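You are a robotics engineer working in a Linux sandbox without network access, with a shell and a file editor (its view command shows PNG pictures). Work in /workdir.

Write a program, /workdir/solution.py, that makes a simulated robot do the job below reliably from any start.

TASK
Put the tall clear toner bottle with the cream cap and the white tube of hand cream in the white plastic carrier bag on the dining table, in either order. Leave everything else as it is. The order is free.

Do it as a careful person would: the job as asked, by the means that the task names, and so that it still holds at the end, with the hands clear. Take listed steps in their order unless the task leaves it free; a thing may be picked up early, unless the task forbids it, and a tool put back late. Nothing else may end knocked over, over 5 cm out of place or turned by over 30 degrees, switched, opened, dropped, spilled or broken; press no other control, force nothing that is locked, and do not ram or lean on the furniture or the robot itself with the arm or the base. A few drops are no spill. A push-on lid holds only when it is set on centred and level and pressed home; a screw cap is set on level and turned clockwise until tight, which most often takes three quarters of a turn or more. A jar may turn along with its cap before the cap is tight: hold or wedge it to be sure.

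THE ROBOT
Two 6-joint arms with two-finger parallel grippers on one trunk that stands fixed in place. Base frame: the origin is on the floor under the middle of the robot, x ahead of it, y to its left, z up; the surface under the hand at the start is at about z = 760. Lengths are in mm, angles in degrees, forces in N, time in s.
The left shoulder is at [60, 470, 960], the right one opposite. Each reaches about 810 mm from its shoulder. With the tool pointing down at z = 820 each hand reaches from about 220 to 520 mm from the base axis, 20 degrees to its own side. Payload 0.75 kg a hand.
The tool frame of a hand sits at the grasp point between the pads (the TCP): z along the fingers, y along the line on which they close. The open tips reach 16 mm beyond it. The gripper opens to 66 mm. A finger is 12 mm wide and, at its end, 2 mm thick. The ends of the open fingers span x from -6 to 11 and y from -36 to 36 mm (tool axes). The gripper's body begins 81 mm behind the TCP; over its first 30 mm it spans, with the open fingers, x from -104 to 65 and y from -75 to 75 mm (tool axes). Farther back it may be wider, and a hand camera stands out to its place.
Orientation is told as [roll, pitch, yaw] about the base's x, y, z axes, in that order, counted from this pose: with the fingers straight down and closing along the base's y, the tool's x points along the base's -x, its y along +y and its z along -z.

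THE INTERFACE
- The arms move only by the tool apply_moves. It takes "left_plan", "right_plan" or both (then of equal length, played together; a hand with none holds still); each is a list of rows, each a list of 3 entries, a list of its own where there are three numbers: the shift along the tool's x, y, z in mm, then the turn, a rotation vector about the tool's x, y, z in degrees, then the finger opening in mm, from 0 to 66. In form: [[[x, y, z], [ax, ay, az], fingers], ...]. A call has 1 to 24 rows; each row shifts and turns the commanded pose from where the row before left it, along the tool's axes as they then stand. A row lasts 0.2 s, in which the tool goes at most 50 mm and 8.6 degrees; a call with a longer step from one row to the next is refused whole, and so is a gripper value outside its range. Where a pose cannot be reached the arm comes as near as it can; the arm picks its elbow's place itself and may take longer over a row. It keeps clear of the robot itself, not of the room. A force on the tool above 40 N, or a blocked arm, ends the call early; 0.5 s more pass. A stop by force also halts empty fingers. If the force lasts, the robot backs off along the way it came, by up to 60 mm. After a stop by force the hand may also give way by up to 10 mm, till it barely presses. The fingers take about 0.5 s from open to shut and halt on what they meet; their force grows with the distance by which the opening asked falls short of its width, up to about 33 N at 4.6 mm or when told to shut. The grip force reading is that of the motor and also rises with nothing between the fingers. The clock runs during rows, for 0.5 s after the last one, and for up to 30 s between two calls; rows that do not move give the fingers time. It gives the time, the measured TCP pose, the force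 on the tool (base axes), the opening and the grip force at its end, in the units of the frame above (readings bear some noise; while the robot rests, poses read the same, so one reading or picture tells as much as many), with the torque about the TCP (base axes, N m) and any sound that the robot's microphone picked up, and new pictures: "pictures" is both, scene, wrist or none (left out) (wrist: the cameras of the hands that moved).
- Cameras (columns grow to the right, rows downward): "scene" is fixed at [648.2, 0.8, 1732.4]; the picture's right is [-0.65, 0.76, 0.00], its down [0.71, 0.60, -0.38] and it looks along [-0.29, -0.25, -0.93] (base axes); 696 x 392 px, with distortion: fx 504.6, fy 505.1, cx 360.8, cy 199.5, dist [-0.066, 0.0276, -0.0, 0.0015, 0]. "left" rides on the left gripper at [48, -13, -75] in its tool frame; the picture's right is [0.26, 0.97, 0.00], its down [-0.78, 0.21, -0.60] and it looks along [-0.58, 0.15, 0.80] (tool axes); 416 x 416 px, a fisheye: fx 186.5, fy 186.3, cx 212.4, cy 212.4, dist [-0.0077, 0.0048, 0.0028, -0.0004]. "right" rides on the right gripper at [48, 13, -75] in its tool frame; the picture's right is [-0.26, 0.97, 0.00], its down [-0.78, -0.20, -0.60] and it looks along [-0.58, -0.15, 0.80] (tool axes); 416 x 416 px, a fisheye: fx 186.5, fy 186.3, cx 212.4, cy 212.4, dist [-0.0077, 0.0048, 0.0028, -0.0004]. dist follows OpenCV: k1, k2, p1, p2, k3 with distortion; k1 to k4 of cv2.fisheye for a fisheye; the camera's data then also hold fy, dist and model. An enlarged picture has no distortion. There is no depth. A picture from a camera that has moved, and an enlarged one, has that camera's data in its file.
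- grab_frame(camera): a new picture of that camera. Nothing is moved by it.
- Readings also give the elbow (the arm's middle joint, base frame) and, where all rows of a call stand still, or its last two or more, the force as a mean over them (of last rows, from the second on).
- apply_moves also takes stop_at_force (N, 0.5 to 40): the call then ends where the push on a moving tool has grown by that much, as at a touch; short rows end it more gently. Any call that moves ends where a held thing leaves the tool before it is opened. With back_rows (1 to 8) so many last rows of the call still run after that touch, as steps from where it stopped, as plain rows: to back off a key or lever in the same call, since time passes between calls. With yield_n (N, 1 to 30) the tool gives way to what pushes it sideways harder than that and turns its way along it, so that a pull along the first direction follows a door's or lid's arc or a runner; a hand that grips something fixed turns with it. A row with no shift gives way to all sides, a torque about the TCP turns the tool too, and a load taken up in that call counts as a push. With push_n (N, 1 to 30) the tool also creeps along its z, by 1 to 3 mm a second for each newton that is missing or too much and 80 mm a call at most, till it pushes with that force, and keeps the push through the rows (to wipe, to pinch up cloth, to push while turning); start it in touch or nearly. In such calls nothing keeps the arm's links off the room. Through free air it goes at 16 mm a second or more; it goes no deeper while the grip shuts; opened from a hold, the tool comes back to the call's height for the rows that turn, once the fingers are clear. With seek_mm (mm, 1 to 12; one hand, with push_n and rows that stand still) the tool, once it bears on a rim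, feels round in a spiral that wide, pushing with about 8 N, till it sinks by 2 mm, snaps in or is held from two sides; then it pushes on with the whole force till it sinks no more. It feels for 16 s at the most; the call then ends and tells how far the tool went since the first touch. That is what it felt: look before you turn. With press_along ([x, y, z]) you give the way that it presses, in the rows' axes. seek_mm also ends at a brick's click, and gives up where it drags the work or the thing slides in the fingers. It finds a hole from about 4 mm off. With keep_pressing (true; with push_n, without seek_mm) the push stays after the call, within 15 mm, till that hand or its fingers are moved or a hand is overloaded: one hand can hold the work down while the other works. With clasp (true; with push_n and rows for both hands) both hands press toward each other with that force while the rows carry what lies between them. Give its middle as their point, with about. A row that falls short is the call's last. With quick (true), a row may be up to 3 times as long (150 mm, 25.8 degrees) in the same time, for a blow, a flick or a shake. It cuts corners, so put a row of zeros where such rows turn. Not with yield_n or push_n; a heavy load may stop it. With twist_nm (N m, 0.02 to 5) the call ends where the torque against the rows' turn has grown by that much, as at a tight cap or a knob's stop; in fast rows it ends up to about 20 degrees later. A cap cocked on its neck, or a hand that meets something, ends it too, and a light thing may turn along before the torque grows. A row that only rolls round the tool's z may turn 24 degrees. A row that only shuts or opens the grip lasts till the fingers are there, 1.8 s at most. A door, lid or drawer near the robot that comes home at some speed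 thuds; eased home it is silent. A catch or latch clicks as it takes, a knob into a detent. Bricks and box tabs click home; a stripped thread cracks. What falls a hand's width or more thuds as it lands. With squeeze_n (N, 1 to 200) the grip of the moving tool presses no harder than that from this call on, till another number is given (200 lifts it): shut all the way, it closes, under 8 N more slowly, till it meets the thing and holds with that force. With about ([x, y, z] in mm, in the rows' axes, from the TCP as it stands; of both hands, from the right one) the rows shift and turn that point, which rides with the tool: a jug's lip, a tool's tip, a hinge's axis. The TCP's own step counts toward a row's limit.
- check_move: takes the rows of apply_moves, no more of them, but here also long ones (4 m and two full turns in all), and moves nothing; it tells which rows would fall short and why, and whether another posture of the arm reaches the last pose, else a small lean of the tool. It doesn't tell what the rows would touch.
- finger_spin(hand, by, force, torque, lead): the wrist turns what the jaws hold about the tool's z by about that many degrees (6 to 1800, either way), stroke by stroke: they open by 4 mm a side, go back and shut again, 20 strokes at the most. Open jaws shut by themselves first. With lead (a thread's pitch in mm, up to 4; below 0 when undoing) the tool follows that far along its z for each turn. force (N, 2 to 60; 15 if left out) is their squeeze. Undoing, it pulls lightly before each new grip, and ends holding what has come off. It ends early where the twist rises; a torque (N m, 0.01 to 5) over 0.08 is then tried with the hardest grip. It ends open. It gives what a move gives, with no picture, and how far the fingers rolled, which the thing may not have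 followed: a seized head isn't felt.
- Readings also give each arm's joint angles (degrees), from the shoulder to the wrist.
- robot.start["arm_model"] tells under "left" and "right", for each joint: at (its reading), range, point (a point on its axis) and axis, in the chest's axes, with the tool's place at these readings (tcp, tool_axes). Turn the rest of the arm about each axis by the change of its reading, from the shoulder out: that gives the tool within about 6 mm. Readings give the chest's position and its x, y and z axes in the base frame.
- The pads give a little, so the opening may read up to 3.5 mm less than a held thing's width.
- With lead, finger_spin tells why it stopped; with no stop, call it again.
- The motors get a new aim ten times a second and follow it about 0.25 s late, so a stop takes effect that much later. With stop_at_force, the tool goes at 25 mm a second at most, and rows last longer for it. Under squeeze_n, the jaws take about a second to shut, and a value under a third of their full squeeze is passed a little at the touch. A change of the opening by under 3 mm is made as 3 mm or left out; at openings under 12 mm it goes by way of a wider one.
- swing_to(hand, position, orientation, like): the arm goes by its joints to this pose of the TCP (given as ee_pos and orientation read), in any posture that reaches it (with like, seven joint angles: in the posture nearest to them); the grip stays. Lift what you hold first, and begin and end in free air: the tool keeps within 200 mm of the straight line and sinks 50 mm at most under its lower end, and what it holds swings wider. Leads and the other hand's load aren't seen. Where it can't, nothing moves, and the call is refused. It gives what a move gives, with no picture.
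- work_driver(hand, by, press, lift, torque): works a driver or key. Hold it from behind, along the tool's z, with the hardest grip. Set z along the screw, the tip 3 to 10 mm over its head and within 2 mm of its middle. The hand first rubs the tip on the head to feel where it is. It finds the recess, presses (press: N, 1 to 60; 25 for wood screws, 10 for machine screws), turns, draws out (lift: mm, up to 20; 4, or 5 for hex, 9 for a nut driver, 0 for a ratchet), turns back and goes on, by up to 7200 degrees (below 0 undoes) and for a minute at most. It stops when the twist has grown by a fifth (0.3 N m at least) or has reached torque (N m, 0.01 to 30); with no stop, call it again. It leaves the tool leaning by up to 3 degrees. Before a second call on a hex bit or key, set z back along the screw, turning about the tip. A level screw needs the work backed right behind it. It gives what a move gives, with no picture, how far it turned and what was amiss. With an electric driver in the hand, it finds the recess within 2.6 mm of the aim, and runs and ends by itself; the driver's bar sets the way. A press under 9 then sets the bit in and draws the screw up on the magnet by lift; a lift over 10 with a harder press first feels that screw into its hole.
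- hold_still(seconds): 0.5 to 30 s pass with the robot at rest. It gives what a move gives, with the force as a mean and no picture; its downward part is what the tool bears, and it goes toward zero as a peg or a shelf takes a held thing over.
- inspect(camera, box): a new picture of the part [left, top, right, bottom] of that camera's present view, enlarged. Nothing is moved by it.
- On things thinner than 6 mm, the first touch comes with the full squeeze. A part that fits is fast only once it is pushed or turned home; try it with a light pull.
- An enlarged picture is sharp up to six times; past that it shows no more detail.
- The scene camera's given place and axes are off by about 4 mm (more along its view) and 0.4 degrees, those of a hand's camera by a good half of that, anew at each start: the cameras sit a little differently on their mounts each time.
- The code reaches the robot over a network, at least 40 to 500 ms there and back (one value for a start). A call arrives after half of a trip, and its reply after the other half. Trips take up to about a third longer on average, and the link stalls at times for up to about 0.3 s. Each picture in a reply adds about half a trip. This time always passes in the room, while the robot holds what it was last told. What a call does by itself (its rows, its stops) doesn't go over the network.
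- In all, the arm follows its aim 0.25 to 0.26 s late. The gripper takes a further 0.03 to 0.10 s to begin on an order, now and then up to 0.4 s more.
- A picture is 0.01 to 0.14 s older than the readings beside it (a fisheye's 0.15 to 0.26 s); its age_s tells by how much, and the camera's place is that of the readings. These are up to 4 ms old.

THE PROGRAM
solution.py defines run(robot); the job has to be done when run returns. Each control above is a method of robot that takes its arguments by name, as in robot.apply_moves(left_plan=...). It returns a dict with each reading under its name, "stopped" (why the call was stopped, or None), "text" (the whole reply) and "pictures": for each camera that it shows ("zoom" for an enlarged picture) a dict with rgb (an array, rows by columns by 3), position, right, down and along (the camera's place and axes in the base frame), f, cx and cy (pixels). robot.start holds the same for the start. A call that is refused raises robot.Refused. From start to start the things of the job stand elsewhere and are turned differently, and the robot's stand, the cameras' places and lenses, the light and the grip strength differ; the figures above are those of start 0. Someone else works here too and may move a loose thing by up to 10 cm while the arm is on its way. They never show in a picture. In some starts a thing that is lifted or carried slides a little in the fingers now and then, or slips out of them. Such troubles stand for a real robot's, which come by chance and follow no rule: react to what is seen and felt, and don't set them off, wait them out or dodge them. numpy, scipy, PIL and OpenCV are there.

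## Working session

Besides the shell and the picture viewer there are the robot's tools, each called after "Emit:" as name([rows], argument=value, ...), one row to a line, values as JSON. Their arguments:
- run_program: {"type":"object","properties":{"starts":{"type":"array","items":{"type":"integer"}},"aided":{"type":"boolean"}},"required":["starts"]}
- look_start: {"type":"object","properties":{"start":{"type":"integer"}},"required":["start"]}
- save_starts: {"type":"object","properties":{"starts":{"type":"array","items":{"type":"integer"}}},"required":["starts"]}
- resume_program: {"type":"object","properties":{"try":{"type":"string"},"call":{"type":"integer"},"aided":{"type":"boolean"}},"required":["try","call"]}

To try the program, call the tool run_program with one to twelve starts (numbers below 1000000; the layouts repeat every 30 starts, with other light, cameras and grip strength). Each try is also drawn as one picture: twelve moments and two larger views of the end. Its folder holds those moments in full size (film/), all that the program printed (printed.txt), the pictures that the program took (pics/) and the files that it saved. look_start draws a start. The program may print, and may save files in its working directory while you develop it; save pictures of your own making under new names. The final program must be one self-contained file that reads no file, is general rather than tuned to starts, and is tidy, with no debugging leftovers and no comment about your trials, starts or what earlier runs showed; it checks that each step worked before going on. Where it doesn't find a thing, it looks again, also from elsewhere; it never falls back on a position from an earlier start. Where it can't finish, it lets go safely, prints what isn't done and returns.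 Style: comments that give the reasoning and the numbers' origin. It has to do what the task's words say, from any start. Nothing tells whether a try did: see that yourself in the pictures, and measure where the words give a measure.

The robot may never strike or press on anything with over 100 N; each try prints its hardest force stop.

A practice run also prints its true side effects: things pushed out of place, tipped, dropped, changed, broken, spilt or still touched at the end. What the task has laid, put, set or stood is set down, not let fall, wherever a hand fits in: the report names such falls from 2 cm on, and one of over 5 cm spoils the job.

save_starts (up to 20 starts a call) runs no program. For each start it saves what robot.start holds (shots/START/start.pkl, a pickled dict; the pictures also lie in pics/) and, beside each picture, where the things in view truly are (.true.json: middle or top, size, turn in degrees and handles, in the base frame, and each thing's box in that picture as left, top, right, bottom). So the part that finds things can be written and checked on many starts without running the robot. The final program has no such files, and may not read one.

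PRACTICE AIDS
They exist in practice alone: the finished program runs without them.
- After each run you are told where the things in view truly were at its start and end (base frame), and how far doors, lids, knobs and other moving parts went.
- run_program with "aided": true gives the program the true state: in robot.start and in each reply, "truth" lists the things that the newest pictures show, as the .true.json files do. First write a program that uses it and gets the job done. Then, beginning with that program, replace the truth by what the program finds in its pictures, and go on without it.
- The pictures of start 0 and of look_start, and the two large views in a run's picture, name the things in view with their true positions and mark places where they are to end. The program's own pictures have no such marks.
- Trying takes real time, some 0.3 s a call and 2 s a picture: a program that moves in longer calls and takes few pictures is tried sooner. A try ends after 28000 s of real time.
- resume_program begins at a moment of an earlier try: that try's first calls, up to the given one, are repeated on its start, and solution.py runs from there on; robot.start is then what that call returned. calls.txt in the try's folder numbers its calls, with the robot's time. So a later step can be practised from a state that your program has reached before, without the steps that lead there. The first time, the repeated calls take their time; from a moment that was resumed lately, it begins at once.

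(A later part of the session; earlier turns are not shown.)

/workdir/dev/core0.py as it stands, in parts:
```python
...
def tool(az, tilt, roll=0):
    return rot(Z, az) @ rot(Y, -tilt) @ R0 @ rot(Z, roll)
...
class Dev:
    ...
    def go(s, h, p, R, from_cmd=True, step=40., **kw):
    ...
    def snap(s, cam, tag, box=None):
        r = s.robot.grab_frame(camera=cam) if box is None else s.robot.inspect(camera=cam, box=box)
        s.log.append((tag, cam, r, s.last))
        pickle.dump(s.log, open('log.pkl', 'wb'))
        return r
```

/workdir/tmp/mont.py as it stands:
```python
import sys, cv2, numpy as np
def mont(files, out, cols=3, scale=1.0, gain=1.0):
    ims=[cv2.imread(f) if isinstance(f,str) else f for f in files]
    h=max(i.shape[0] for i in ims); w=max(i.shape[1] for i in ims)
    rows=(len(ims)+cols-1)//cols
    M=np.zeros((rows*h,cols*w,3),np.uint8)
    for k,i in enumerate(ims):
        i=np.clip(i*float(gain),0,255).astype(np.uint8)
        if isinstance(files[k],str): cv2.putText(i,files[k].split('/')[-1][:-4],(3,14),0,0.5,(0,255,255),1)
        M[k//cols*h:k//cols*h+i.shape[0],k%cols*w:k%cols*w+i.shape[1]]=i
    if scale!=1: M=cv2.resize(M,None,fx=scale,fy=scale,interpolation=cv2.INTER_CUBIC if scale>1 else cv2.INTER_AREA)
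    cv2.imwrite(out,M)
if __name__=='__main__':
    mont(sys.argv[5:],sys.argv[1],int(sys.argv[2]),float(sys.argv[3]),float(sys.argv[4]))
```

View /workdir/tmp/a.png

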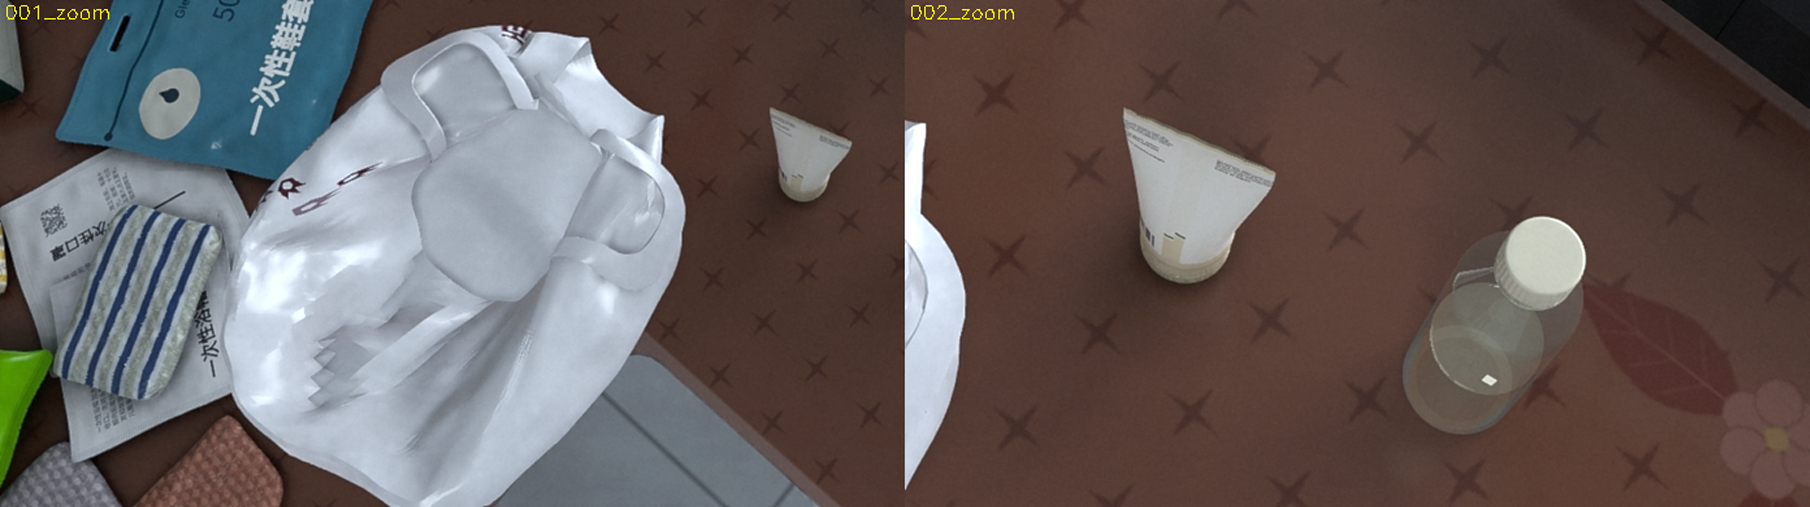

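View /workdir/tmp/b.png

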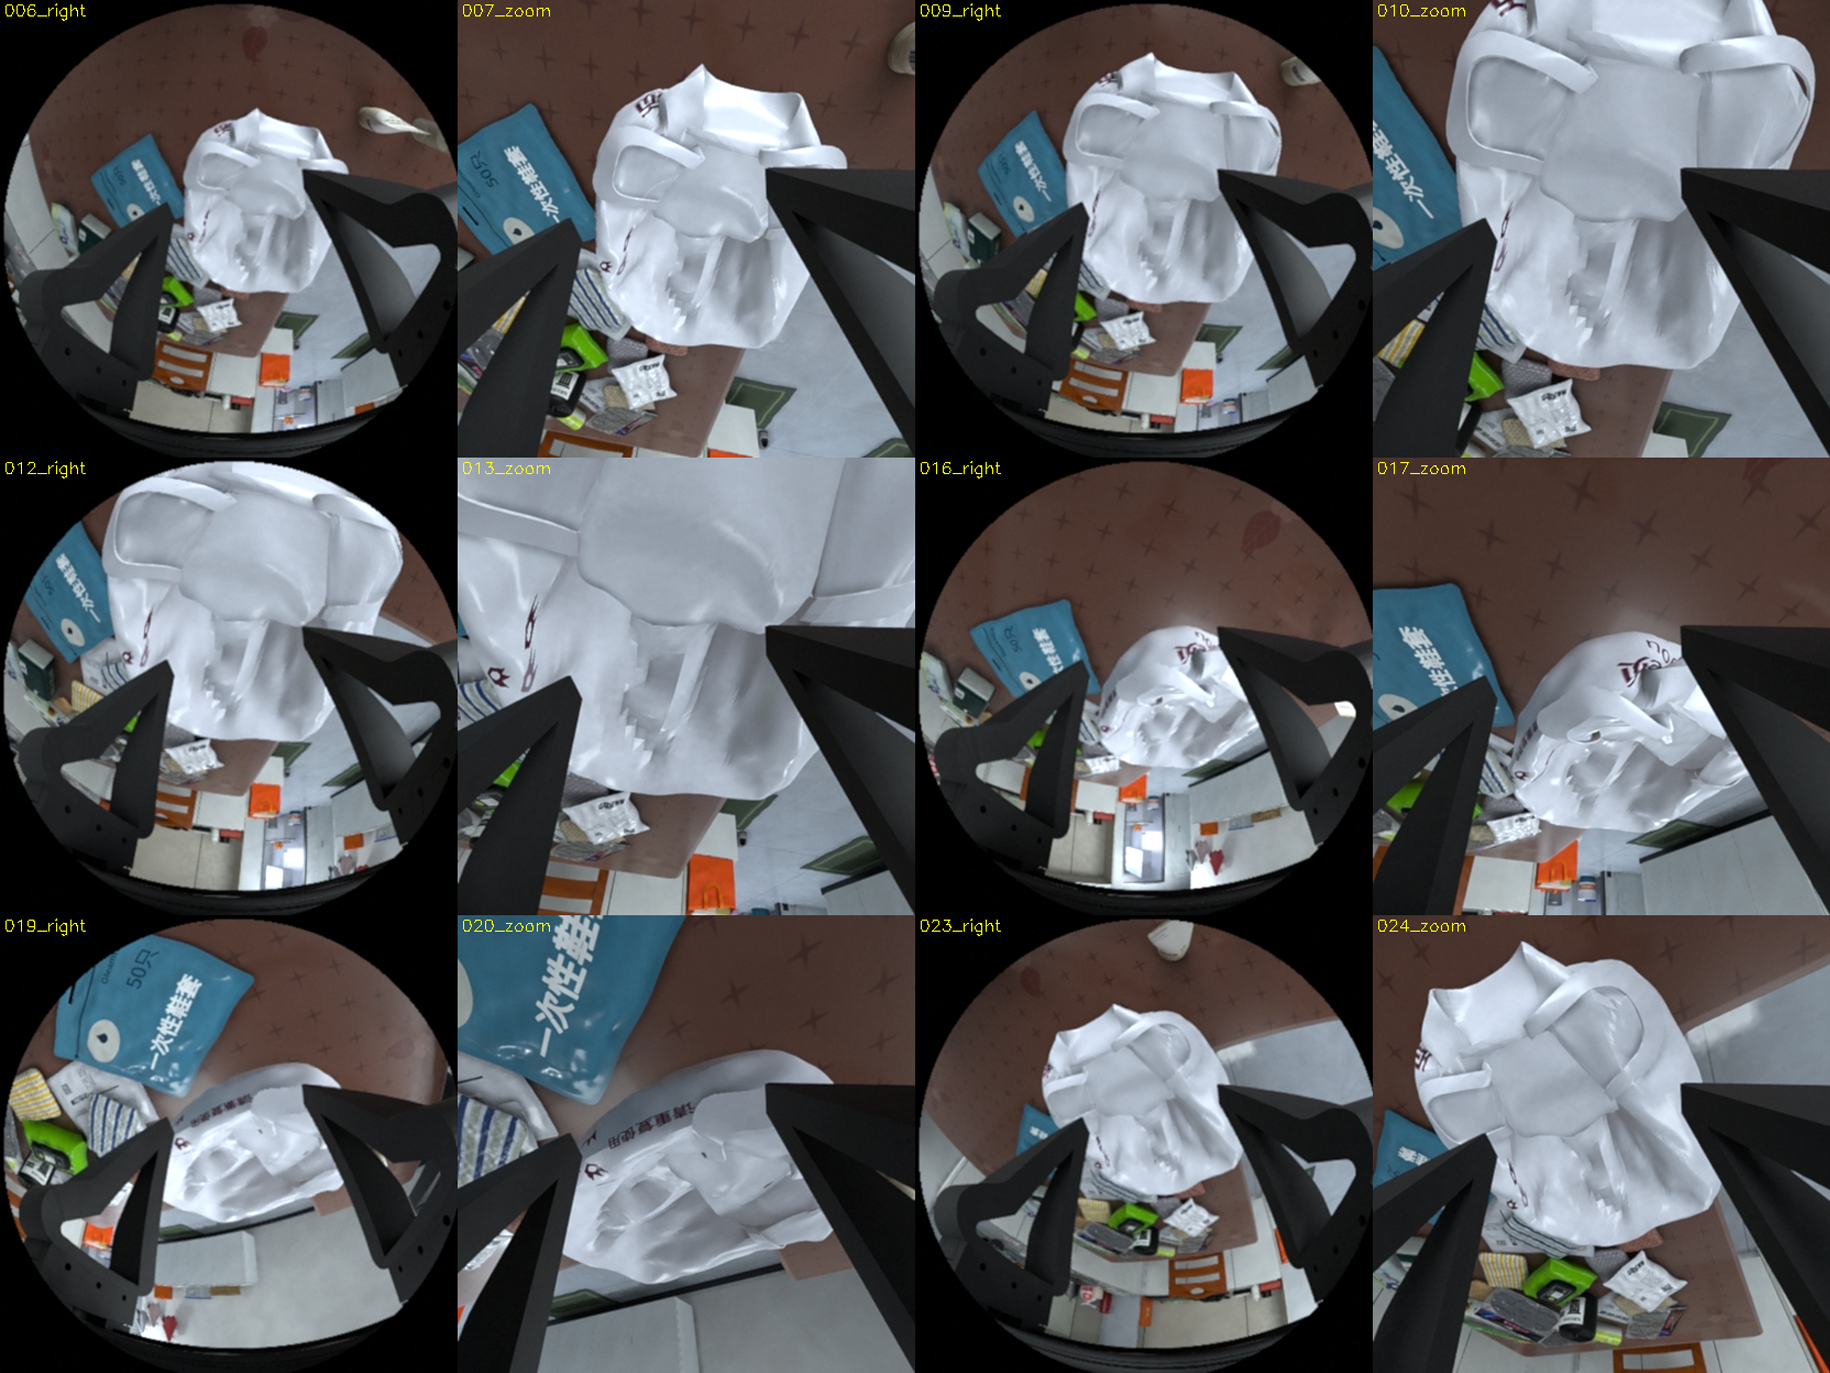

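```bash
cd /workdir; cat >> dev/core0.py <<'E'
def project(pic, P):
    P = np.asarray(P, float)
    v = (P - pic['position']) @ np.array([pic['right'], pic['down'], pic['along']]).T
    f, fy = pic['f'], pic.get('fy', pic['f'])
    if pic.get('model') == 'fisheye':
        r = np.hypot(v[..., 0], v[..., 1]) + 1e-9; th = np.arctan2(r, v[..., 2]); k = pic['dist']
        s = th * (1 + k[0] * th**2 + k[1] * th**4 + k[2] * th**6 + k[3] * th**8) / r
        x, y = v[..., 0] * s, v[..., 1] * s
    else:
        x, y = v[..., 0] / v[..., 2], v[..., 1] / v[..., 2]
        if 'dist' in pic:
            k1, k2, p1, p2, k3 = pic['dist']; r2 = x * x + y * y; s = 1 + k1 * r2 + k2 * r2**2 + k3 * r2**3
            x, y = x * s + 2 * p1 * x * y + p2 * (r2 + 2 * x * x), y * s + p1 * (r2 + 2 * y * y) + 2 * p2 * x * y
    return np.stack([f * x + pic['cx'], fy * y + pic['cy']], -1)
def box_round(pic, c, half):
    c = np.array(c, float); half = np.array(half, float)
    u = project(pic, [c + half * [a, b, e] for a in (-1, 1) for b in (-1, 1) for e in (-1, 1)])
    h, w = pic['rgb'].shape[:2]
    lo = np.clip(u.min(0), 0, [w - 10, h - 10]); hi = np.clip(u.max(0), 10, [w, h])
    return [int(lo[0]), int(lo[1]), int(hi[0]), int(hi[1])]
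E
cat dev/core0.py - > solution.py <<'E'
def run(robot):
    d = Dev(robot)
    T = {t['name']: t for t in robot.start['truth']}
    d.go('right', [300, -560, 1100], tool(-20, 0))
    d.go('left', [300, 560, 1100], tool(20, 0))
    r = d.snap('scene', 'scene'); pic = r['pictures']['scene']
    T.update({t['name']: t for t in r['truth']})
    g = np.array(T['plastic carrier bag']['centre'])
    d.snap('scene', 'bag', box_round(pic, g + [10, 0, 0], [160, 140, 40]))
    d.snap('scene', 'mouth', box_round(pic, g + [-50, 0, 10], [80, 80, 30]))
    d.snap('scene', 'bottle', box_round(pic, T['toner bottle']['centre'], [40, 40, 100]))
    d.snap('scene', 'tube', box_round(pic, T['hand cream tube']['centre'], [40, 40, 70]))
E
```

```text
(no output)
```

Emit:
run_program(starts=[0,4,6,8,10,12,13,14,18,22,23,24], aided=true)

```text
start 0: the program ran to its end; ended at 6 s after 7 calls; force stops 0; side effects: none; picture: runs/005_start0/film.png
truly, at the start (base frame, mm): toner bottle middle [396.0, -16.0, 859.0], turned 67.0 degrees; plastic carrier bag middle [644.0, -297.0, 806.0]; hand cream tube middle [424.0, -142.0, 830.0], turned -74.0 degrees; toner bottle cap middle [396.0, -16.0, 953.0], turned 67.0 degrees
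truly, at the end (base frame, mm): toner bottle middle [396.0, -16.0, 859.0], turned 67.0 degrees; plastic carrier bag middle [644.0, -297.0, 806.0]; hand cream tube middle [424.0, -142.0, 830.0], turned -74.0 degrees
right want [ 300. -560. 1100.] err [ 6.  -2.4 -2.9] [0.7 0.3 0.4] F [13.1, -4.7, 7.5] J [-21.0, -17.5, 0.0, 101.2, 0.6, 96.8, -1.4] w 66.0 None t 1.8
left want [ 300.  560. 1100.] err [ 1.6 -4.9 -4.3] [-1.2  0.  -0.2] F [-7.7, -4.9, -9.5] J [-20.2, -18.9, 0.0, 102.7, 1.1, 96.6, -0.3] w 66.0 None t 5.1

start 4: the program ran to its end; ended at 10 s after 7 calls; force stops 0; side effects: none; picture: runs/005_start4/film.png
truly, at the start (base frame, mm): toner bottle middle [558.0, -20.0, 859.0], turned -4.0 degrees; plastic carrier bag middle [694.0, -247.0, 806.0]; hand cream tube middle [452.0, 84.0, 830.0], turned -89.0 degrees; toner bottle cap middle [558.0, -20.0, 953.0], turned -4.0 degrees
truly, at the end (base frame, mm): toner bottle middle [558.0, -20.0, 859.0], turned -4.0 degrees; plastic carrier bag middle [694.0, -247.0, 806.0]; hand cream tube middle [452.0, 84.0, 830.0], turned -89.0 degrees
right want [ 300. -560. 1100.] err [-4.3  3.1 -3.3] [1.1 0.2 0.1] F [-9.9, 4.4, -8.2] J [-21.0, -19.6, 0.0, 103.1, 1.0, 97.2, -1.0] w 66.0 None t 3.1
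left want [ 300.  560. 1100.] err [-1.9 -0.8 -3.6] [-1.2 -0.1 -0.3] F [-10.4, -4.2, -11.1] J [-21.4, -19.3, 0.0, 102.9, 1.2, 96.7, -1.7] w 66.0 None t 6.5

start 6: the program ran to its end; ended at 6 s after 7 calls; force stops 0; side effects: none; picture: runs/005_start6/film.png
truly, at the start (base frame, mm): toner bottle middle [240.0, 154.0, 859.0], turned 86.0 degrees; plastic carrier bag middle [644.0, -247.0, 806.0]; hand cream tube middle [506.0, -37.0, 830.0], turned 160.0 degrees; toner bottle cap middle [240.0, 154.0, 953.0], turned 86.0 degrees
truly, at the end (base frame, mm): toner bottle middle [240.0, 154.0, 859.0], turned 86.0 degrees; plastic carrier bag middle [644.0, -247.0, 806.0]; hand cream tube middle [506.0, -37.0, 830.0], turned 160.0 degrees; toner bottle cap middle [240.0, 154.0, 953.0], turned 86.0 degrees
right want [ 300. -560. 1100.] err [-1.4  2.6 -3.4] [0.9 0.  0.2] F [-5.2, 2.2, -8.5] J [-20.7, -19.3, 0.0, 102.9, 0.8, 96.7, -0.9] w 65.9 None t 2.4
left want [ 300.  560. 1100.] err [-3.4 -1.6 -4.4] [-1.3  0.2 -0.1] F [-9.3, -3.5, -5.9] J [-21.4, -19.4, 0.0, 103.2, 1.2, 96.8, -1.4] w 65.9 None t 5.3

start 8: the program ran to its end; ended at 6 s after 7 calls; force stops 0; side effects: none; picture: runs/005_start8/film.png
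truly, at the start (base frame, mm): toner bottle middle [372.0, 99.0, 859.0], turned 52.0 degrees; plastic carrier bag middle [644.0, -297.0, 806.0]; hand cream tube middle [418.0, -51.0, 830.0], turned 170.0 degrees; toner bottle cap middle [372.0, 99.0, 953.0], turned 52.0 degrees
truly, at the end (base frame, mm): toner bottle middle [372.0, 99.0, 859.0], turned 52.0 degrees; plastic carrier bag middle [644.0, -297.0, 806.0]; hand cream tube middle [418.0, -51.0, 830.0], turned 170.0 degrees
right want [ 300. -560. 1100.] err [-1.9  1.  -3.1] [ 1.  -0.1  0.2] F [-8.6, 4.6, -9.6] J [-21.2, -19.3, 0.0, 102.8, 1.0, 96.8, -1.3] w 66.0 None t 2.6
left want [ 300.  560. 1100.] err [-4.4 -0.6 -3.9] [-1.1 -0.2 -0.3] F [-9.8, -5.7, -9.0] J [-21.7, -19.7, 0.0, 103.4, 1.1, 96.7, -1.8] w 66.0 None t 5.7

start 10: the program ran to its end; ended at 6 s after 7 calls; force stops 0; side effects: none; picture: runs/005_start10/film.png
truly, at the start (base frame, mm): toner bottle middle [257.0, 5.0, 859.0], turned 69.0 degrees; plastic carrier bag middle [644.0, -297.0, 806.0]; hand cream tube middle [464.0, 71.0, 830.0], turned 121.0 degrees; toner bottle cap middle [257.0, 5.0, 953.0], turned 69.0 degrees
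truly, at the end (base frame, mm): toner bottle middle [257.0, 5.0, 859.0], turned 69.0 degrees; plastic carrier bag middle [644.0, -297.0, 806.0]; hand cream tube middle [464.0, 71.0, 830.0], turned 121.0 degrees
right want [ 300. -560. 1100.] err [ 1.   2.4 -7.4] [1.1 0.9 0.1] F [0.6, 0.1, -8.4] J [-20.5, -18.3, 0.0, 102.8, 0.7, 96.7, -0.6] w 66.0 None t 2.4
left want [ 300.  560. 1100.] err [-3.2 -1.8 -1.7] [-1.2 -0.3 -0.1] F [-9.9, -3.1, -9.3] J [-21.4, -19.6, 0.0, 102.9, 1.2, 96.9, -1.4] w 66.0 None t 5.4

start 12: the program ran to its end; ended at 7 s after 7 calls; force stops 0; side effects: none; picture: runs/005_start12/film.png
truly, at the start (base frame, mm): toner bottle middle [383.0, 131.0, 859.0], turned -173.0 degrees; plastic carrier bag middle [644.0, -247.0, 806.0]; hand cream tube middle [515.0, 217.0, 830.0], turned 109.0 degrees; toner bottle cap middle [383.0, 131.0, 953.0], turned -173.0 degrees
truly, at the end (base frame, mm): toner bottle middle [383.0, 131.0, 859.0], turned -173.0 degrees; plastic carrier bag middle [644.0, -247.0, 806.0]; hand cream tube middle [515.0, 217.0, 830.0], turned 109.0 degrees
right want [ 300. -560. 1100.] err [-2.   0.9 -3.5] [ 1.  -0.2  0.2] F [-8.0, 4.2, -8.9] J [-21.3, -19.3, 0.0, 103.0, 1.0, 96.6, -1.4] w 66.1 None t 3.2
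left want [ 300.  560. 1100.] err [-2.4 -1.  -3.5] [-1.  -0.5 -0.1] F [-8.8, -3.6, -10.4] J [-21.4, -19.6, 0.0, 103.1, 1.1, 96.5, -1.4] w 66.1 None t 6.0

start 13: the program ran to its end; ended at 9 s after 7 calls; force stops 0; side effects: none; picture: runs/005_start13/film.png
truly, at the start (base frame, mm): toner bottle middle [473.0, 78.0, 859.0], turned 99.0 degrees; plastic carrier bag middle [694.0, -247.0, 806.0]; hand cream tube middle [519.0, 199.0, 830.0], turned -147.0 degrees; toner bottle cap middle [473.0, 78.0, 953.0], turned 100.0 degrees
truly, at the end (base frame, mm): toner bottle middle [473.0, 78.0, 859.0], turned 99.0 degrees; plastic carrier bag middle [694.0, -247.0, 806.0]; hand cream tube middle [519.0, 199.0, 830.0], turned -147.0 degrees
right want [ 300. -560. 1100.] err [-3.   5.2 -3.3] [ 0.9 -0.   0.2] F [-9.0, 3.2, -9.1] J [-20.4, -19.7, 0.0, 103.3, 0.9, 96.8, -0.6] w 65.9 None t 2.7
left want [ 300.  560. 1100.] err [-4.2 -0.6 -2.6] [-1.3 -0.  -0.1] F [-10.0, -4.2, -9.6] J [-21.7, -19.6, 0.0, 103.0, 1.2, 97.1, -1.7] w 65.9 None t 6.0

start 14: the program ran to its end; ended at 9 s after 7 calls; force stops 0; side effects: none; picture: runs/005_start14/film.png
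truly, at the start (base frame, mm): toner bottle middle [414.0, 25.0, 859.0], turned 16.0 degrees; plastic carrier bag middle [644.0, -247.0, 806.0]; hand cream tube middle [441.0, 116.0, 830.0], turned 11.0 degrees; toner bottle cap middle [414.0, 25.0, 953.0], turned 16.0 degrees
truly, at the end (base frame, mm): toner bottle middle [414.0, 25.0, 859.0], turned 16.0 degrees; plastic carrier bag middle [644.0, -247.0, 806.0]; hand cream tube middle [441.0, 116.0, 830.0], turned 11.0 degrees
right want [ 300. -560. 1100.] err [-5.6 -0.3 -2.5] [1.2 0.5 0.1] F [-8.3, 4.5, -7.2] J [-21.8, -19.4, 0.0, 102.8, 1.0, 97.6, -1.9] w 66.0 None t 3.2
left want [ 300.  560. 1100.] err [-2.  -0.3 -3.7] [-1.1 -0.2 -0.2] F [-8.5, -3.6, -8.6] J [-21.6, -19.3, 0.0, 103.0, 1.1, 96.6, -1.7] w 66.0 None t 6.4

start 18: the program ran to its end; ended at 7 s after 7 calls; force stops 0; side effects: none; picture: runs/005_start18/film.png
truly, at the start (base frame, mm): toner bottle middle [262.0, 100.0, 859.0], turned 168.0 degrees; plastic carrier bag middle [644.0, -197.0, 806.0]; hand cream tube middle [521.0, 278.0, 830.0], turned -112.0 degrees; toner bottle cap middle [262.0, 100.0, 953.0], turned 168.0 degrees
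truly, at the end (base frame, mm): toner bottle middle [262.0, 100.0, 859.0], turned 168.0 degrees; plastic carrier bag middle [644.0, -197.0, 806.0]; hand cream tube middle [521.0, 278.0, 830.0], turned -112.0 degrees
right want [ 300. -560. 1100.] err [-4.6  1.3 -4.8] [1.1 0.  0.2] F [-6.3, 2.0, -10.1] J [-21.4, -19.7, 0.0, 103.5, 1.0, 96.7, -1.6] w 65.9 None t 3.0
left want [ 300.  560. 1100.] err [-3.8 -2.7 -4.5] [-0.9 -0.2  0. ] F [-8.4, -5.1, -8.8] J [-21.0, -19.9, 0.0, 103.6, 0.9, 96.5, -0.9] w 65.9 None t 5.9

start 22: the program ran to its end; ended at 6 s after 7 calls; force stops 0; side effects: none; picture: runs/005_start22/film.png
truly, at the start (base frame, mm): toner bottle middle [418.0, 102.0, 859.0], turned -128.0 degrees; plastic carrier bag middle [644.0, -247.0, 806.0]; hand cream tube middle [585.0, 80.0, 830.0], turned -91.0 degrees; toner bottle cap middle [418.0, 102.0, 953.0], turned -128.0 degrees
truly, at the end (base frame, mm): toner bottle middle [418.0, 102.0, 859.0], turned -128.0 degrees; plastic carrier bag middle [644.0, -247.0, 806.0]; hand cream tube middle [585.0, 80.0, 830.0], turned -91.0 degrees
right want [ 300. -560. 1100.] err [-2.6  1.8 -3.5] [ 0.9 -0.1  0.2] F [-9.1, 3.6, -10.3] J [-21.1, -19.5, 0.0, 103.1, 0.9, 96.7, -1.3] w 66.0 None t 2.7
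left want [ 300.  560. 1100.] err [-3.2 -1.7 -3.7] [-1.1 -0.4 -0.2] F [-8.4, -4.2, -8.0] J [-21.4, -19.7, 0.0, 103.3, 1.2, 96.5, -1.4] w 66.0 None t 5.7

start 23: the program ran to its end; ended at 6 s after 7 calls; force stops 0; side effects: none; picture: runs/005_start23/film.png
truly, at the start (base frame, mm): toner bottle middle [398.0, 128.0, 859.0], turned 178.0 degrees; plastic carrier bag middle [644.0, -298.0, 806.0]; hand cream tube middle [475.0, -47.0, 830.0], turned 97.0 degrees; toner bottle cap middle [398.0, 128.0, 953.0], turned 178.0 degrees
truly, at the end (base frame, mm): toner bottle middle [398.0, 128.0, 859.0], turned 178.0 degrees; plastic carrier bag middle [644.0, -298.0, 806.0]; hand cream tube middle [475.0, -47.0, 830.0], turned 97.0 degrees
right want [ 300. -560. 1100.] err [-4.1  2.8 -1.9] [1.1 0.3 0.3] F [-9.3, 4.2, -8.4] J [-21.0, -19.5, 0.0, 102.8, 0.9, 97.4, -1.2] w 65.9 None t 2.6
left want [ 300.  560. 1100.] err [-1.2 -1.8 -2.8] [-1.2  0.  -0.1] F [-9.4, -4.0, -10.1] J [-21.1, -19.1, 0.0, 102.6, 1.1, 96.9, -1.1] w 65.9 None t 5.6

start 24: the program ran to its end; ended at 9 s after 7 calls; force stops 0; side effects: none; picture: runs/005_start24/film.png
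truly, at the start (base frame, mm): toner bottle middle [306.0, -112.0, 859.0], turned -155.0 degrees; plastic carrier bag middle [644.0, -248.0, 806.0]; hand cream tube middle [474.0, 38.0, 830.0], turned -179.0 degrees; toner bottle cap middle [306.0, -112.0, 953.0], turned -155.0 degrees
truly, at the end (base frame, mm): toner bottle middle [306.0, -112.0, 859.0], turned -155.0 degrees; plastic carrier bag middle [644.0, -248.0, 806.0]; hand cream tube middle [474.0, 38.0, 830.0], turned -179.0 degrees
right want [ 300. -560. 1100.] err [-4.1  2.9 -4.2] [1.1 0.4 0.1] F [-9.4, 2.7, -6.8] J [-21.0, -19.5, 0.0, 103.3, 0.9, 97.1, -1.0] w 66.0 None t 2.7
left want [ 300.  560. 1100.] err [-3.2 -1.2 -3.3] [-1.4 -0.1 -0.1] F [-9.1, -3.8, -9.2] J [-21.6, -19.4, 0.0, 103.0, 1.3, 96.9, -1.6] w 66.0 None t 6.3
```

```bash
cd /workdir; ls runs/005_start0/pics; cat > tmp/m1.py <<'E'
import sys; sys.path.insert(0,'tmp')
from mont import mont
import pickle, cv2
S=[0,4,6,8,10,12,13,14,18,22,23,24]
for tag in ('bag','mouth','bottle','tube'):
    ims=[]
    for s in S:
        for t,c,r,l in pickle.load(open(f'runs/005_start{s}/log.pkl','rb')):
            if t==tag:
                im=r['pictures']['zoom']['rgb'][:,:,::-1].copy(); cv2.putText(im,str(s),(5,25),0,0.9,(0,255,255),2); ims.append(im)
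    mont(ims,f'tmp/{tag}.png',3,1.0 if tag in('bag','mouth') else .7)
E
python3 tmp/m1.py
```

```text
000_left.json
000_left.png
000_right.json
000_right.png
000_scene.json
000_scene.png
004_scene.json
004_scene.png
005_zoom.json
005_zoom.png
006_zoom.json
006_zoom.png
007_zoom.json
007_zoom.png
008_zoom.json
008_zoom.png
```

View /workdir/tmp/mouth.png

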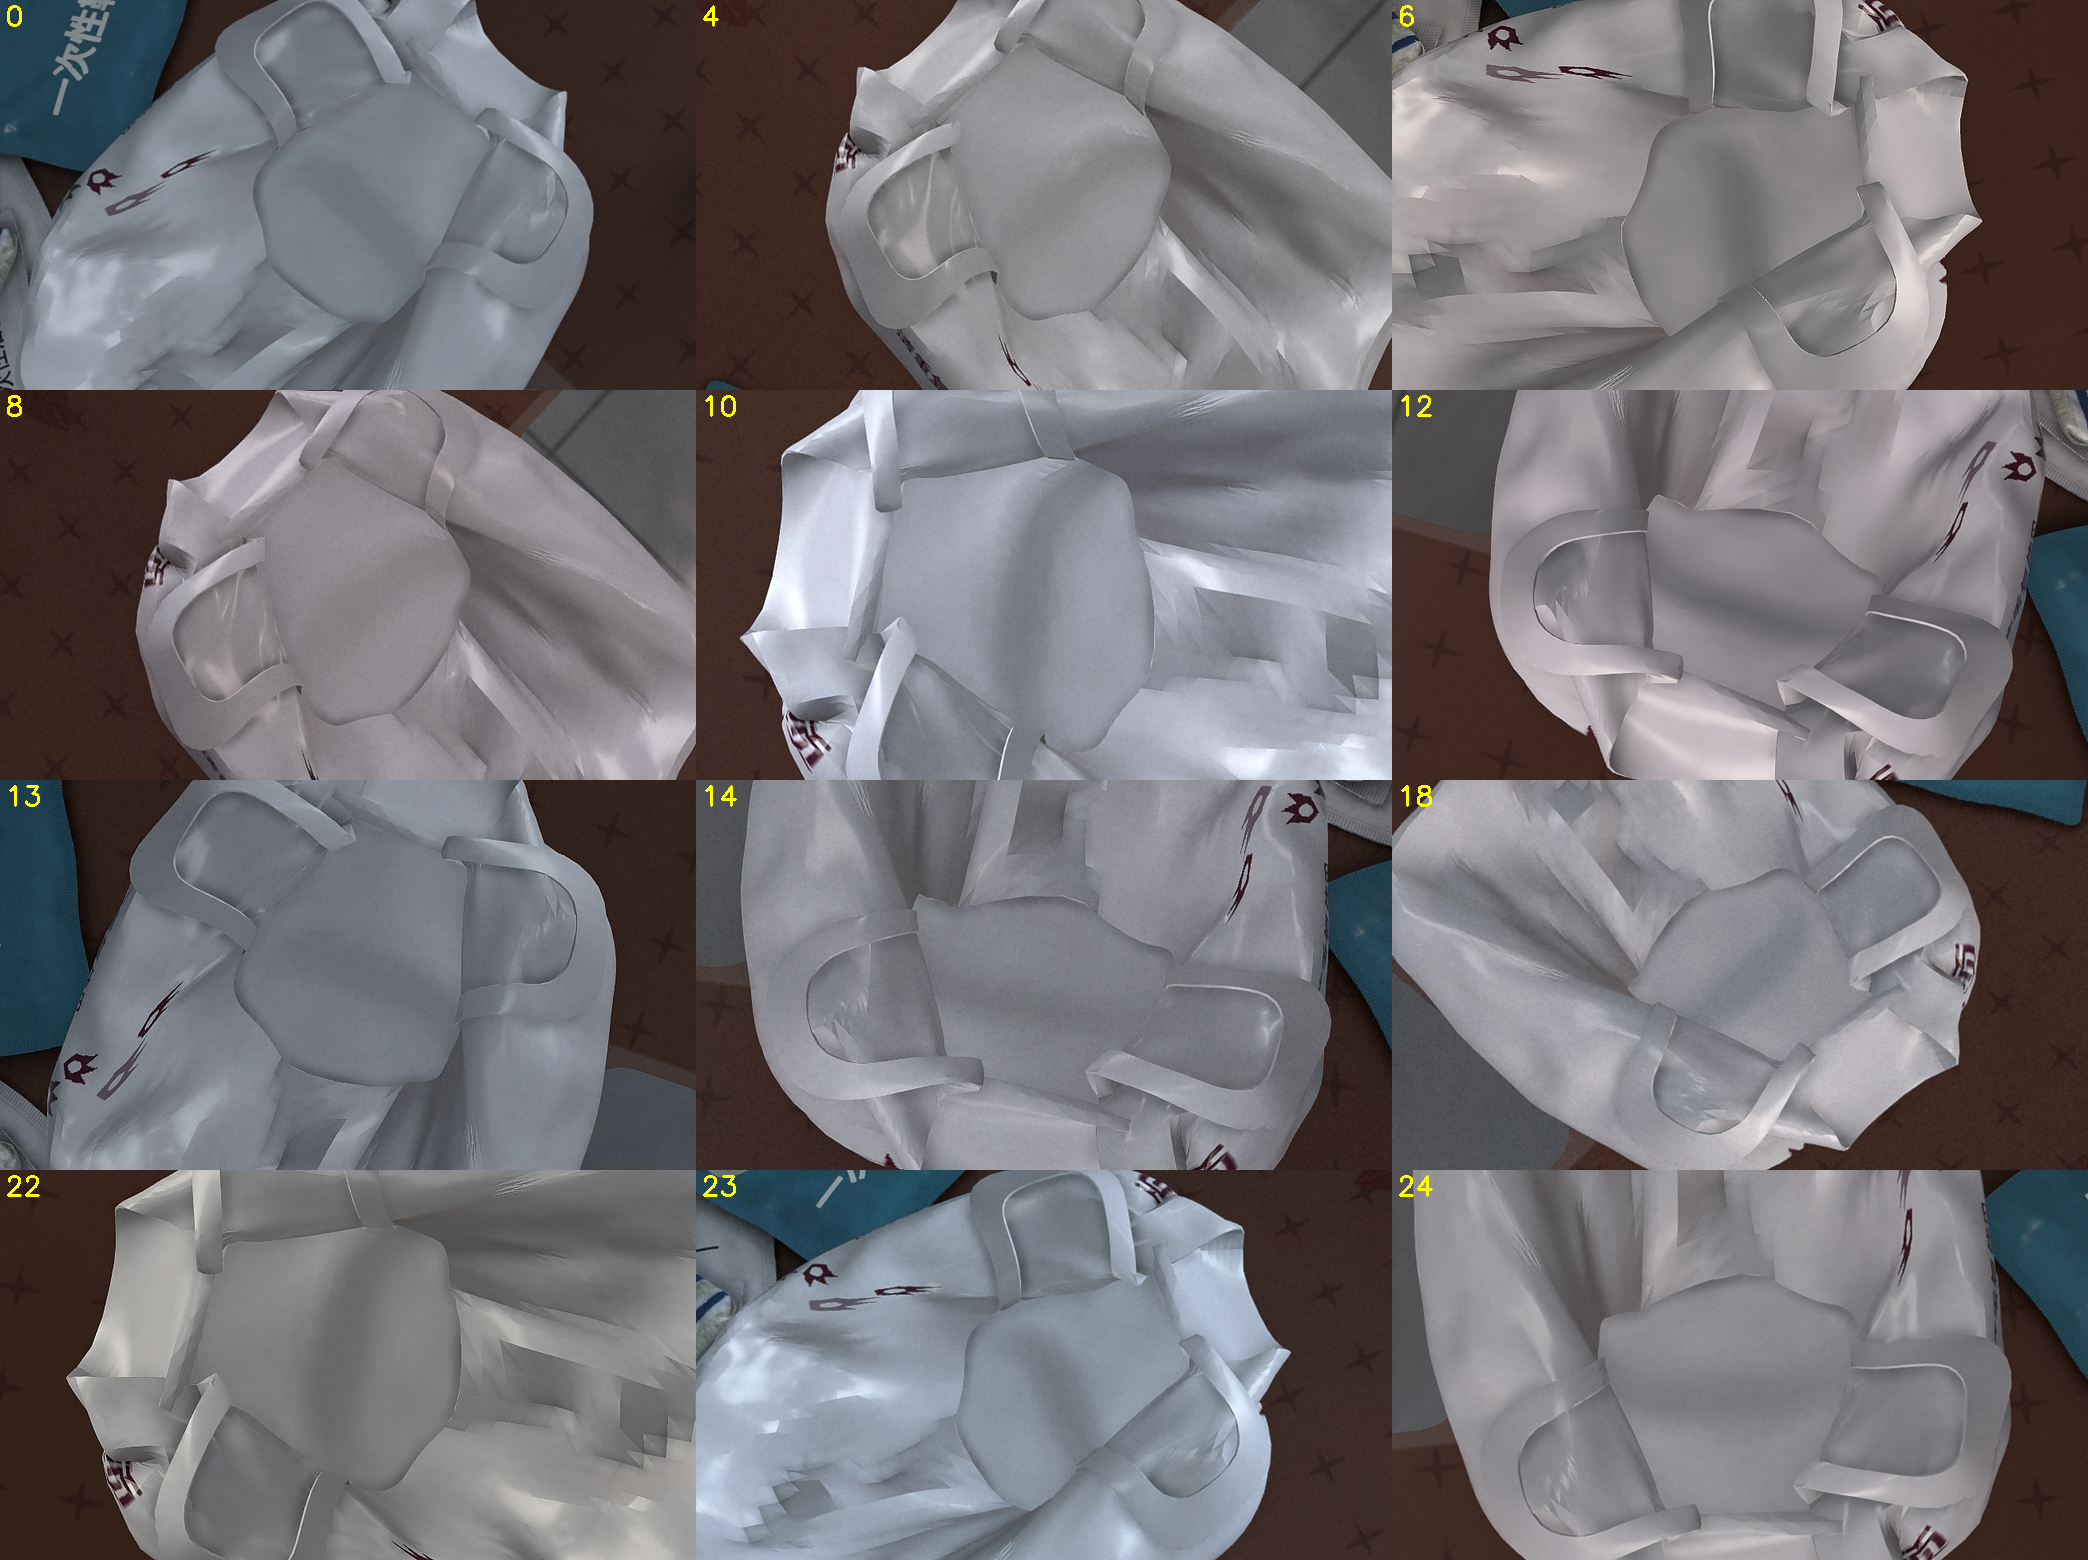

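View /workdir/tmp/bottle.png

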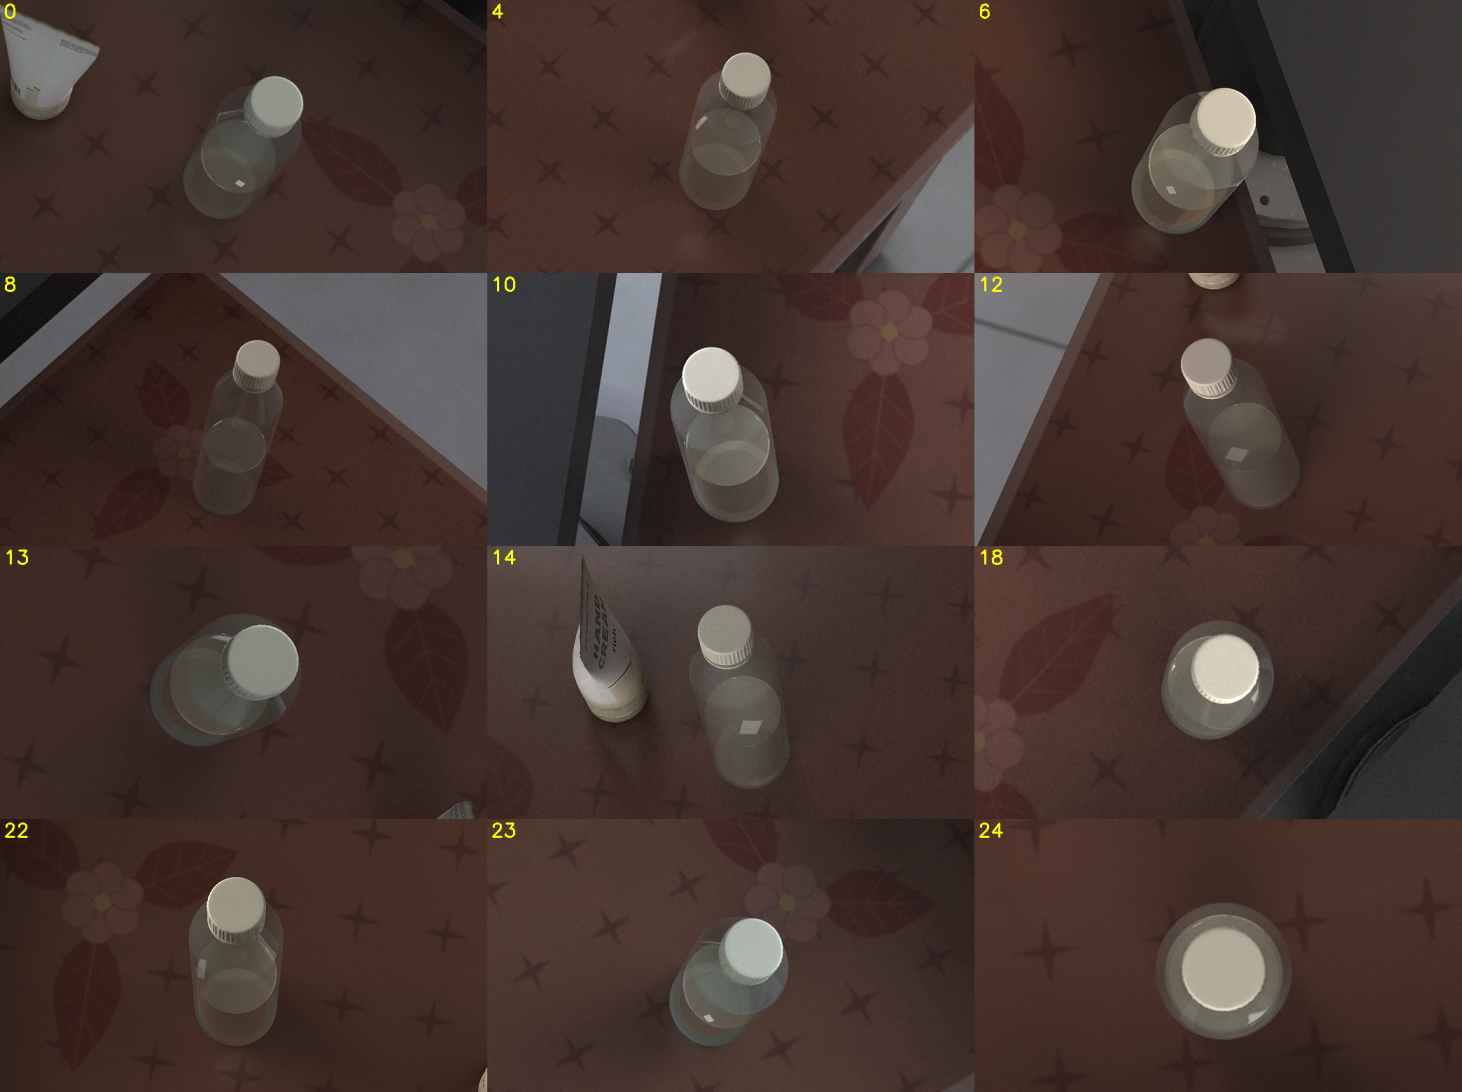

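View /workdir/tmp/tube.png

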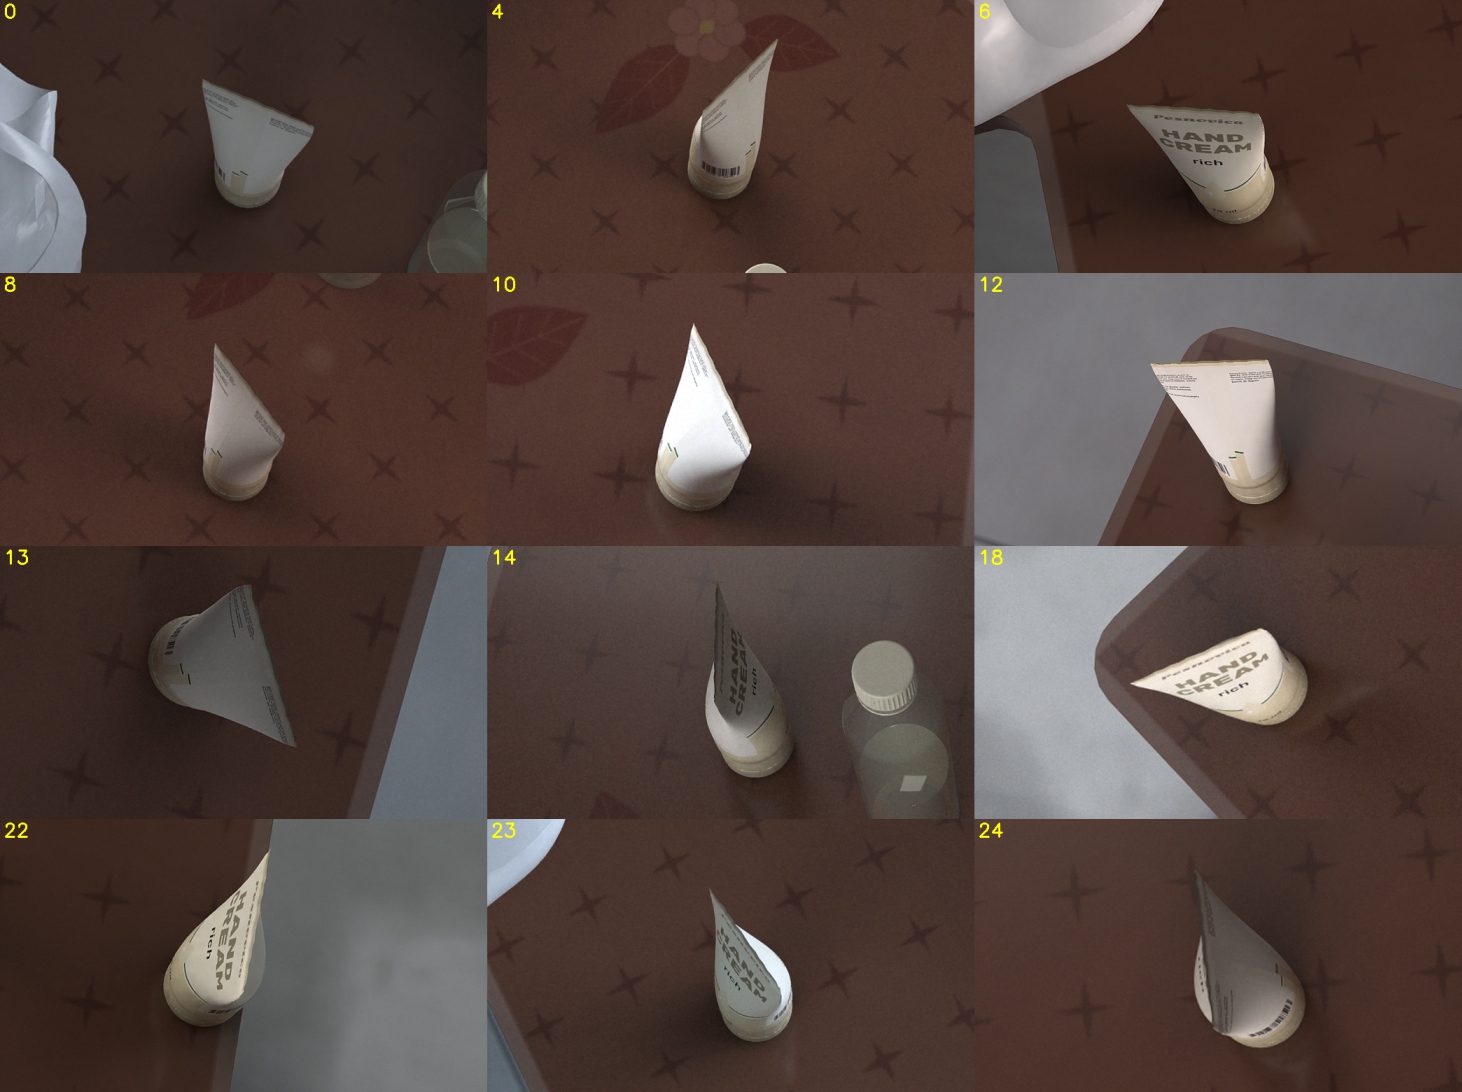

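```bash
cd /workdir; cat > tmp/tri.py <<'E'
import sys; sys.path.insert(0,'dev')
from core0 import *
S=[0,4,6,8,10,12,13,14,18,22,23,24]
V={}
for i,s in enumerate(S):
    L=pickle.load(open(f'runs/005_start{s}/log.pkl','rb'))
    g=[np.array(t['centre']) for t in L[0][2]['truth'] if 'bag' in t['name']][0]
    p=dict([l for l in L if l[0]=='mouth'][0][2]['pictures']['zoom']); p['position']=p['position']-g*[1,1,0]; p['off']=np.array([i%3*696,i//3*390]); V[s]=p
pts={
'B':{0:(102,182),13:(78,1068),14:(1303,808),6:(1503,38),12:(2020,467),23:(818,1273)},
'C':{0:(175,168),13:(152,1022),14:(1243,875),6:(1580,72),12:(1956,518),23:(893,1291),24:(1908,1227)},
'D rhandle near':{0:(410,78),13:(355,838),14:(1086,1075),6:(1848,110),12:(1777,683),23:(1148,1277),24:(1795,1490),10:(902,618),22:(217,1375)},
'E lhandle near':{0:(475,122),13:(443,857),14:(983,1087),6:(1857,186),12:(1682,677),23:(1180,1340),24:(1699,1527),10:(876,510),22:(199,1272)},
'F lhandle far':{0:(425,268),13:(457,1022),14:(917,908),6:(1718,298),12:(1647,510),23:(1078,1466),24:(1603,1358),10:(1075,459),22:(394,1228)},
'G rhandle far':{0:(277,148),13:(245,952),14:(1172,962),6:(1690,110),12:(1872,594),23:(1000,1308),24:(1855,1340),10:(1042,737),22:(347,1482)},
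'A peak right':{10:(741,638),22:(67,1377),6:(1968,77),23:(1243,1230),4:(862,67),8:(170,480),18:(1958,1065)},
'A peak left':{10:(782,455),22:(117,1208),6:(1981,221),23:(1290,1352),0:(567,92),18:(1845,1148),8:(280,395)},
'H far lip left':{0:(385,320),13:(435,1080),14:(918,898),12:(1655,495),24:(1603,1320),10:(1125,480),22:(445,1248),4:(1170,170),8:(470,575)},
'I far lip mid':{0:(266,270),13:(278,1057),14:(1080,902),12:(1815,518),24:(1778,1277),10:(1150,662),22:(458,1410),6:(1622,235),23:(958,1410)},
'J far lip right':{0:(256,183),13:(234,992),14:(1172,952),12:(1880,580),24:(1848,1312),10:(1090,750),22:(395,1488),6:(1658,125),23:(970,1330)},
}
from scipy.optimize import least_squares
names=list(pts)
def res(x):
    P=x[:3*len(names)].reshape(-1,3); D=x[3*len(names):].reshape(-1,2); r=[]
    for k,n in enumerate(names):
        for s,u in pts[n].items():
            r+=list((project(V[s],P[k]+np.r_[D[S.index(s)],0])-(np.array(u)-V[s]['off']))/3)
    return np.r_[r,D.ravel()/6]
o=least_squares(res,np.r_[np.tile([0,0,820.],len(names)),np.zeros(24)],loss='soft_l1')
for k,n in enumerate(names): print(n,o.x[3*k:3*k+3])
print(o.x[3*len(names):].reshape(-1,2).T, np.abs(o.fun).mean())
for i,s in enumerate(S): V[s]['position']=V[s]['position']-np.r_[o.x[3*len(names):].reshape(-1,2)[i],0]
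pickle.dump(V,open('tmp/V.pkl','wb'))
s=22
xs,ys=np.meshgrid(np.arange(-150,60,.25),np.arange(120,-120,-.25))
u=project(V[13],np.dstack([xs,ys,xs*0+805])).astype(np.float32)
im=cv2.remap(V[13]['rgb'][:,:,::-1],u[...,0],u[...,1],cv2.INTER_CUBIC); im=np.clip((im.astype(float)-50)*2.5,0,255).astype(np.uint8)
for x in range(-140,60,20): cv2.line(im,((x+150)*4,0),((x+150)*4,960),(0,120,0),1); cv2.putText(im,str(x),((x+150)*4,12),0,.4,(0,255,255))
for y in range(-120,120,20): cv2.line(im,(0,(120-y)*4),(960,(120-y)*4),(0,120,0),1); cv2.putText(im,str(y),(0,(120-y)*4),0,.4,(0,255,255))
cv2.imwrite('tmp/a.png',im)
E
python3 tmp/tri.py
```

```text
B [  46.8 -116.8  839.2]
C [ 13.6 -92.9 826.5]
D rhandle near [-116.4  -18.3  848.1]
E lhandle near [-126.2   28.3  843. ]
F lhandle far [-39.6  66.4 843.4]
G rhandle far [-36.4 -62.6 811.6]
A peak right [-185.1  -36.2  816.6]
A peak left [-174.8   51.3  822.1]
H far lip left [ -5.5  60.4 796.5]
I far lip mid [ 17.5 -25.1 773.8]
J far lip right [-12.4 -67.7 787. ]
[[-1.9 -1.2  6.5  9.9 -5.5  3.4 -3.6  0.3  4.4 -0.7 -2.4 -4. ]
 [ 3.2  8.9  1.7 -3.4 -6.7 -7.3 -2.7  1.3 -8.7  2.9 10.9  0.9]] 0.7725951293177714
```

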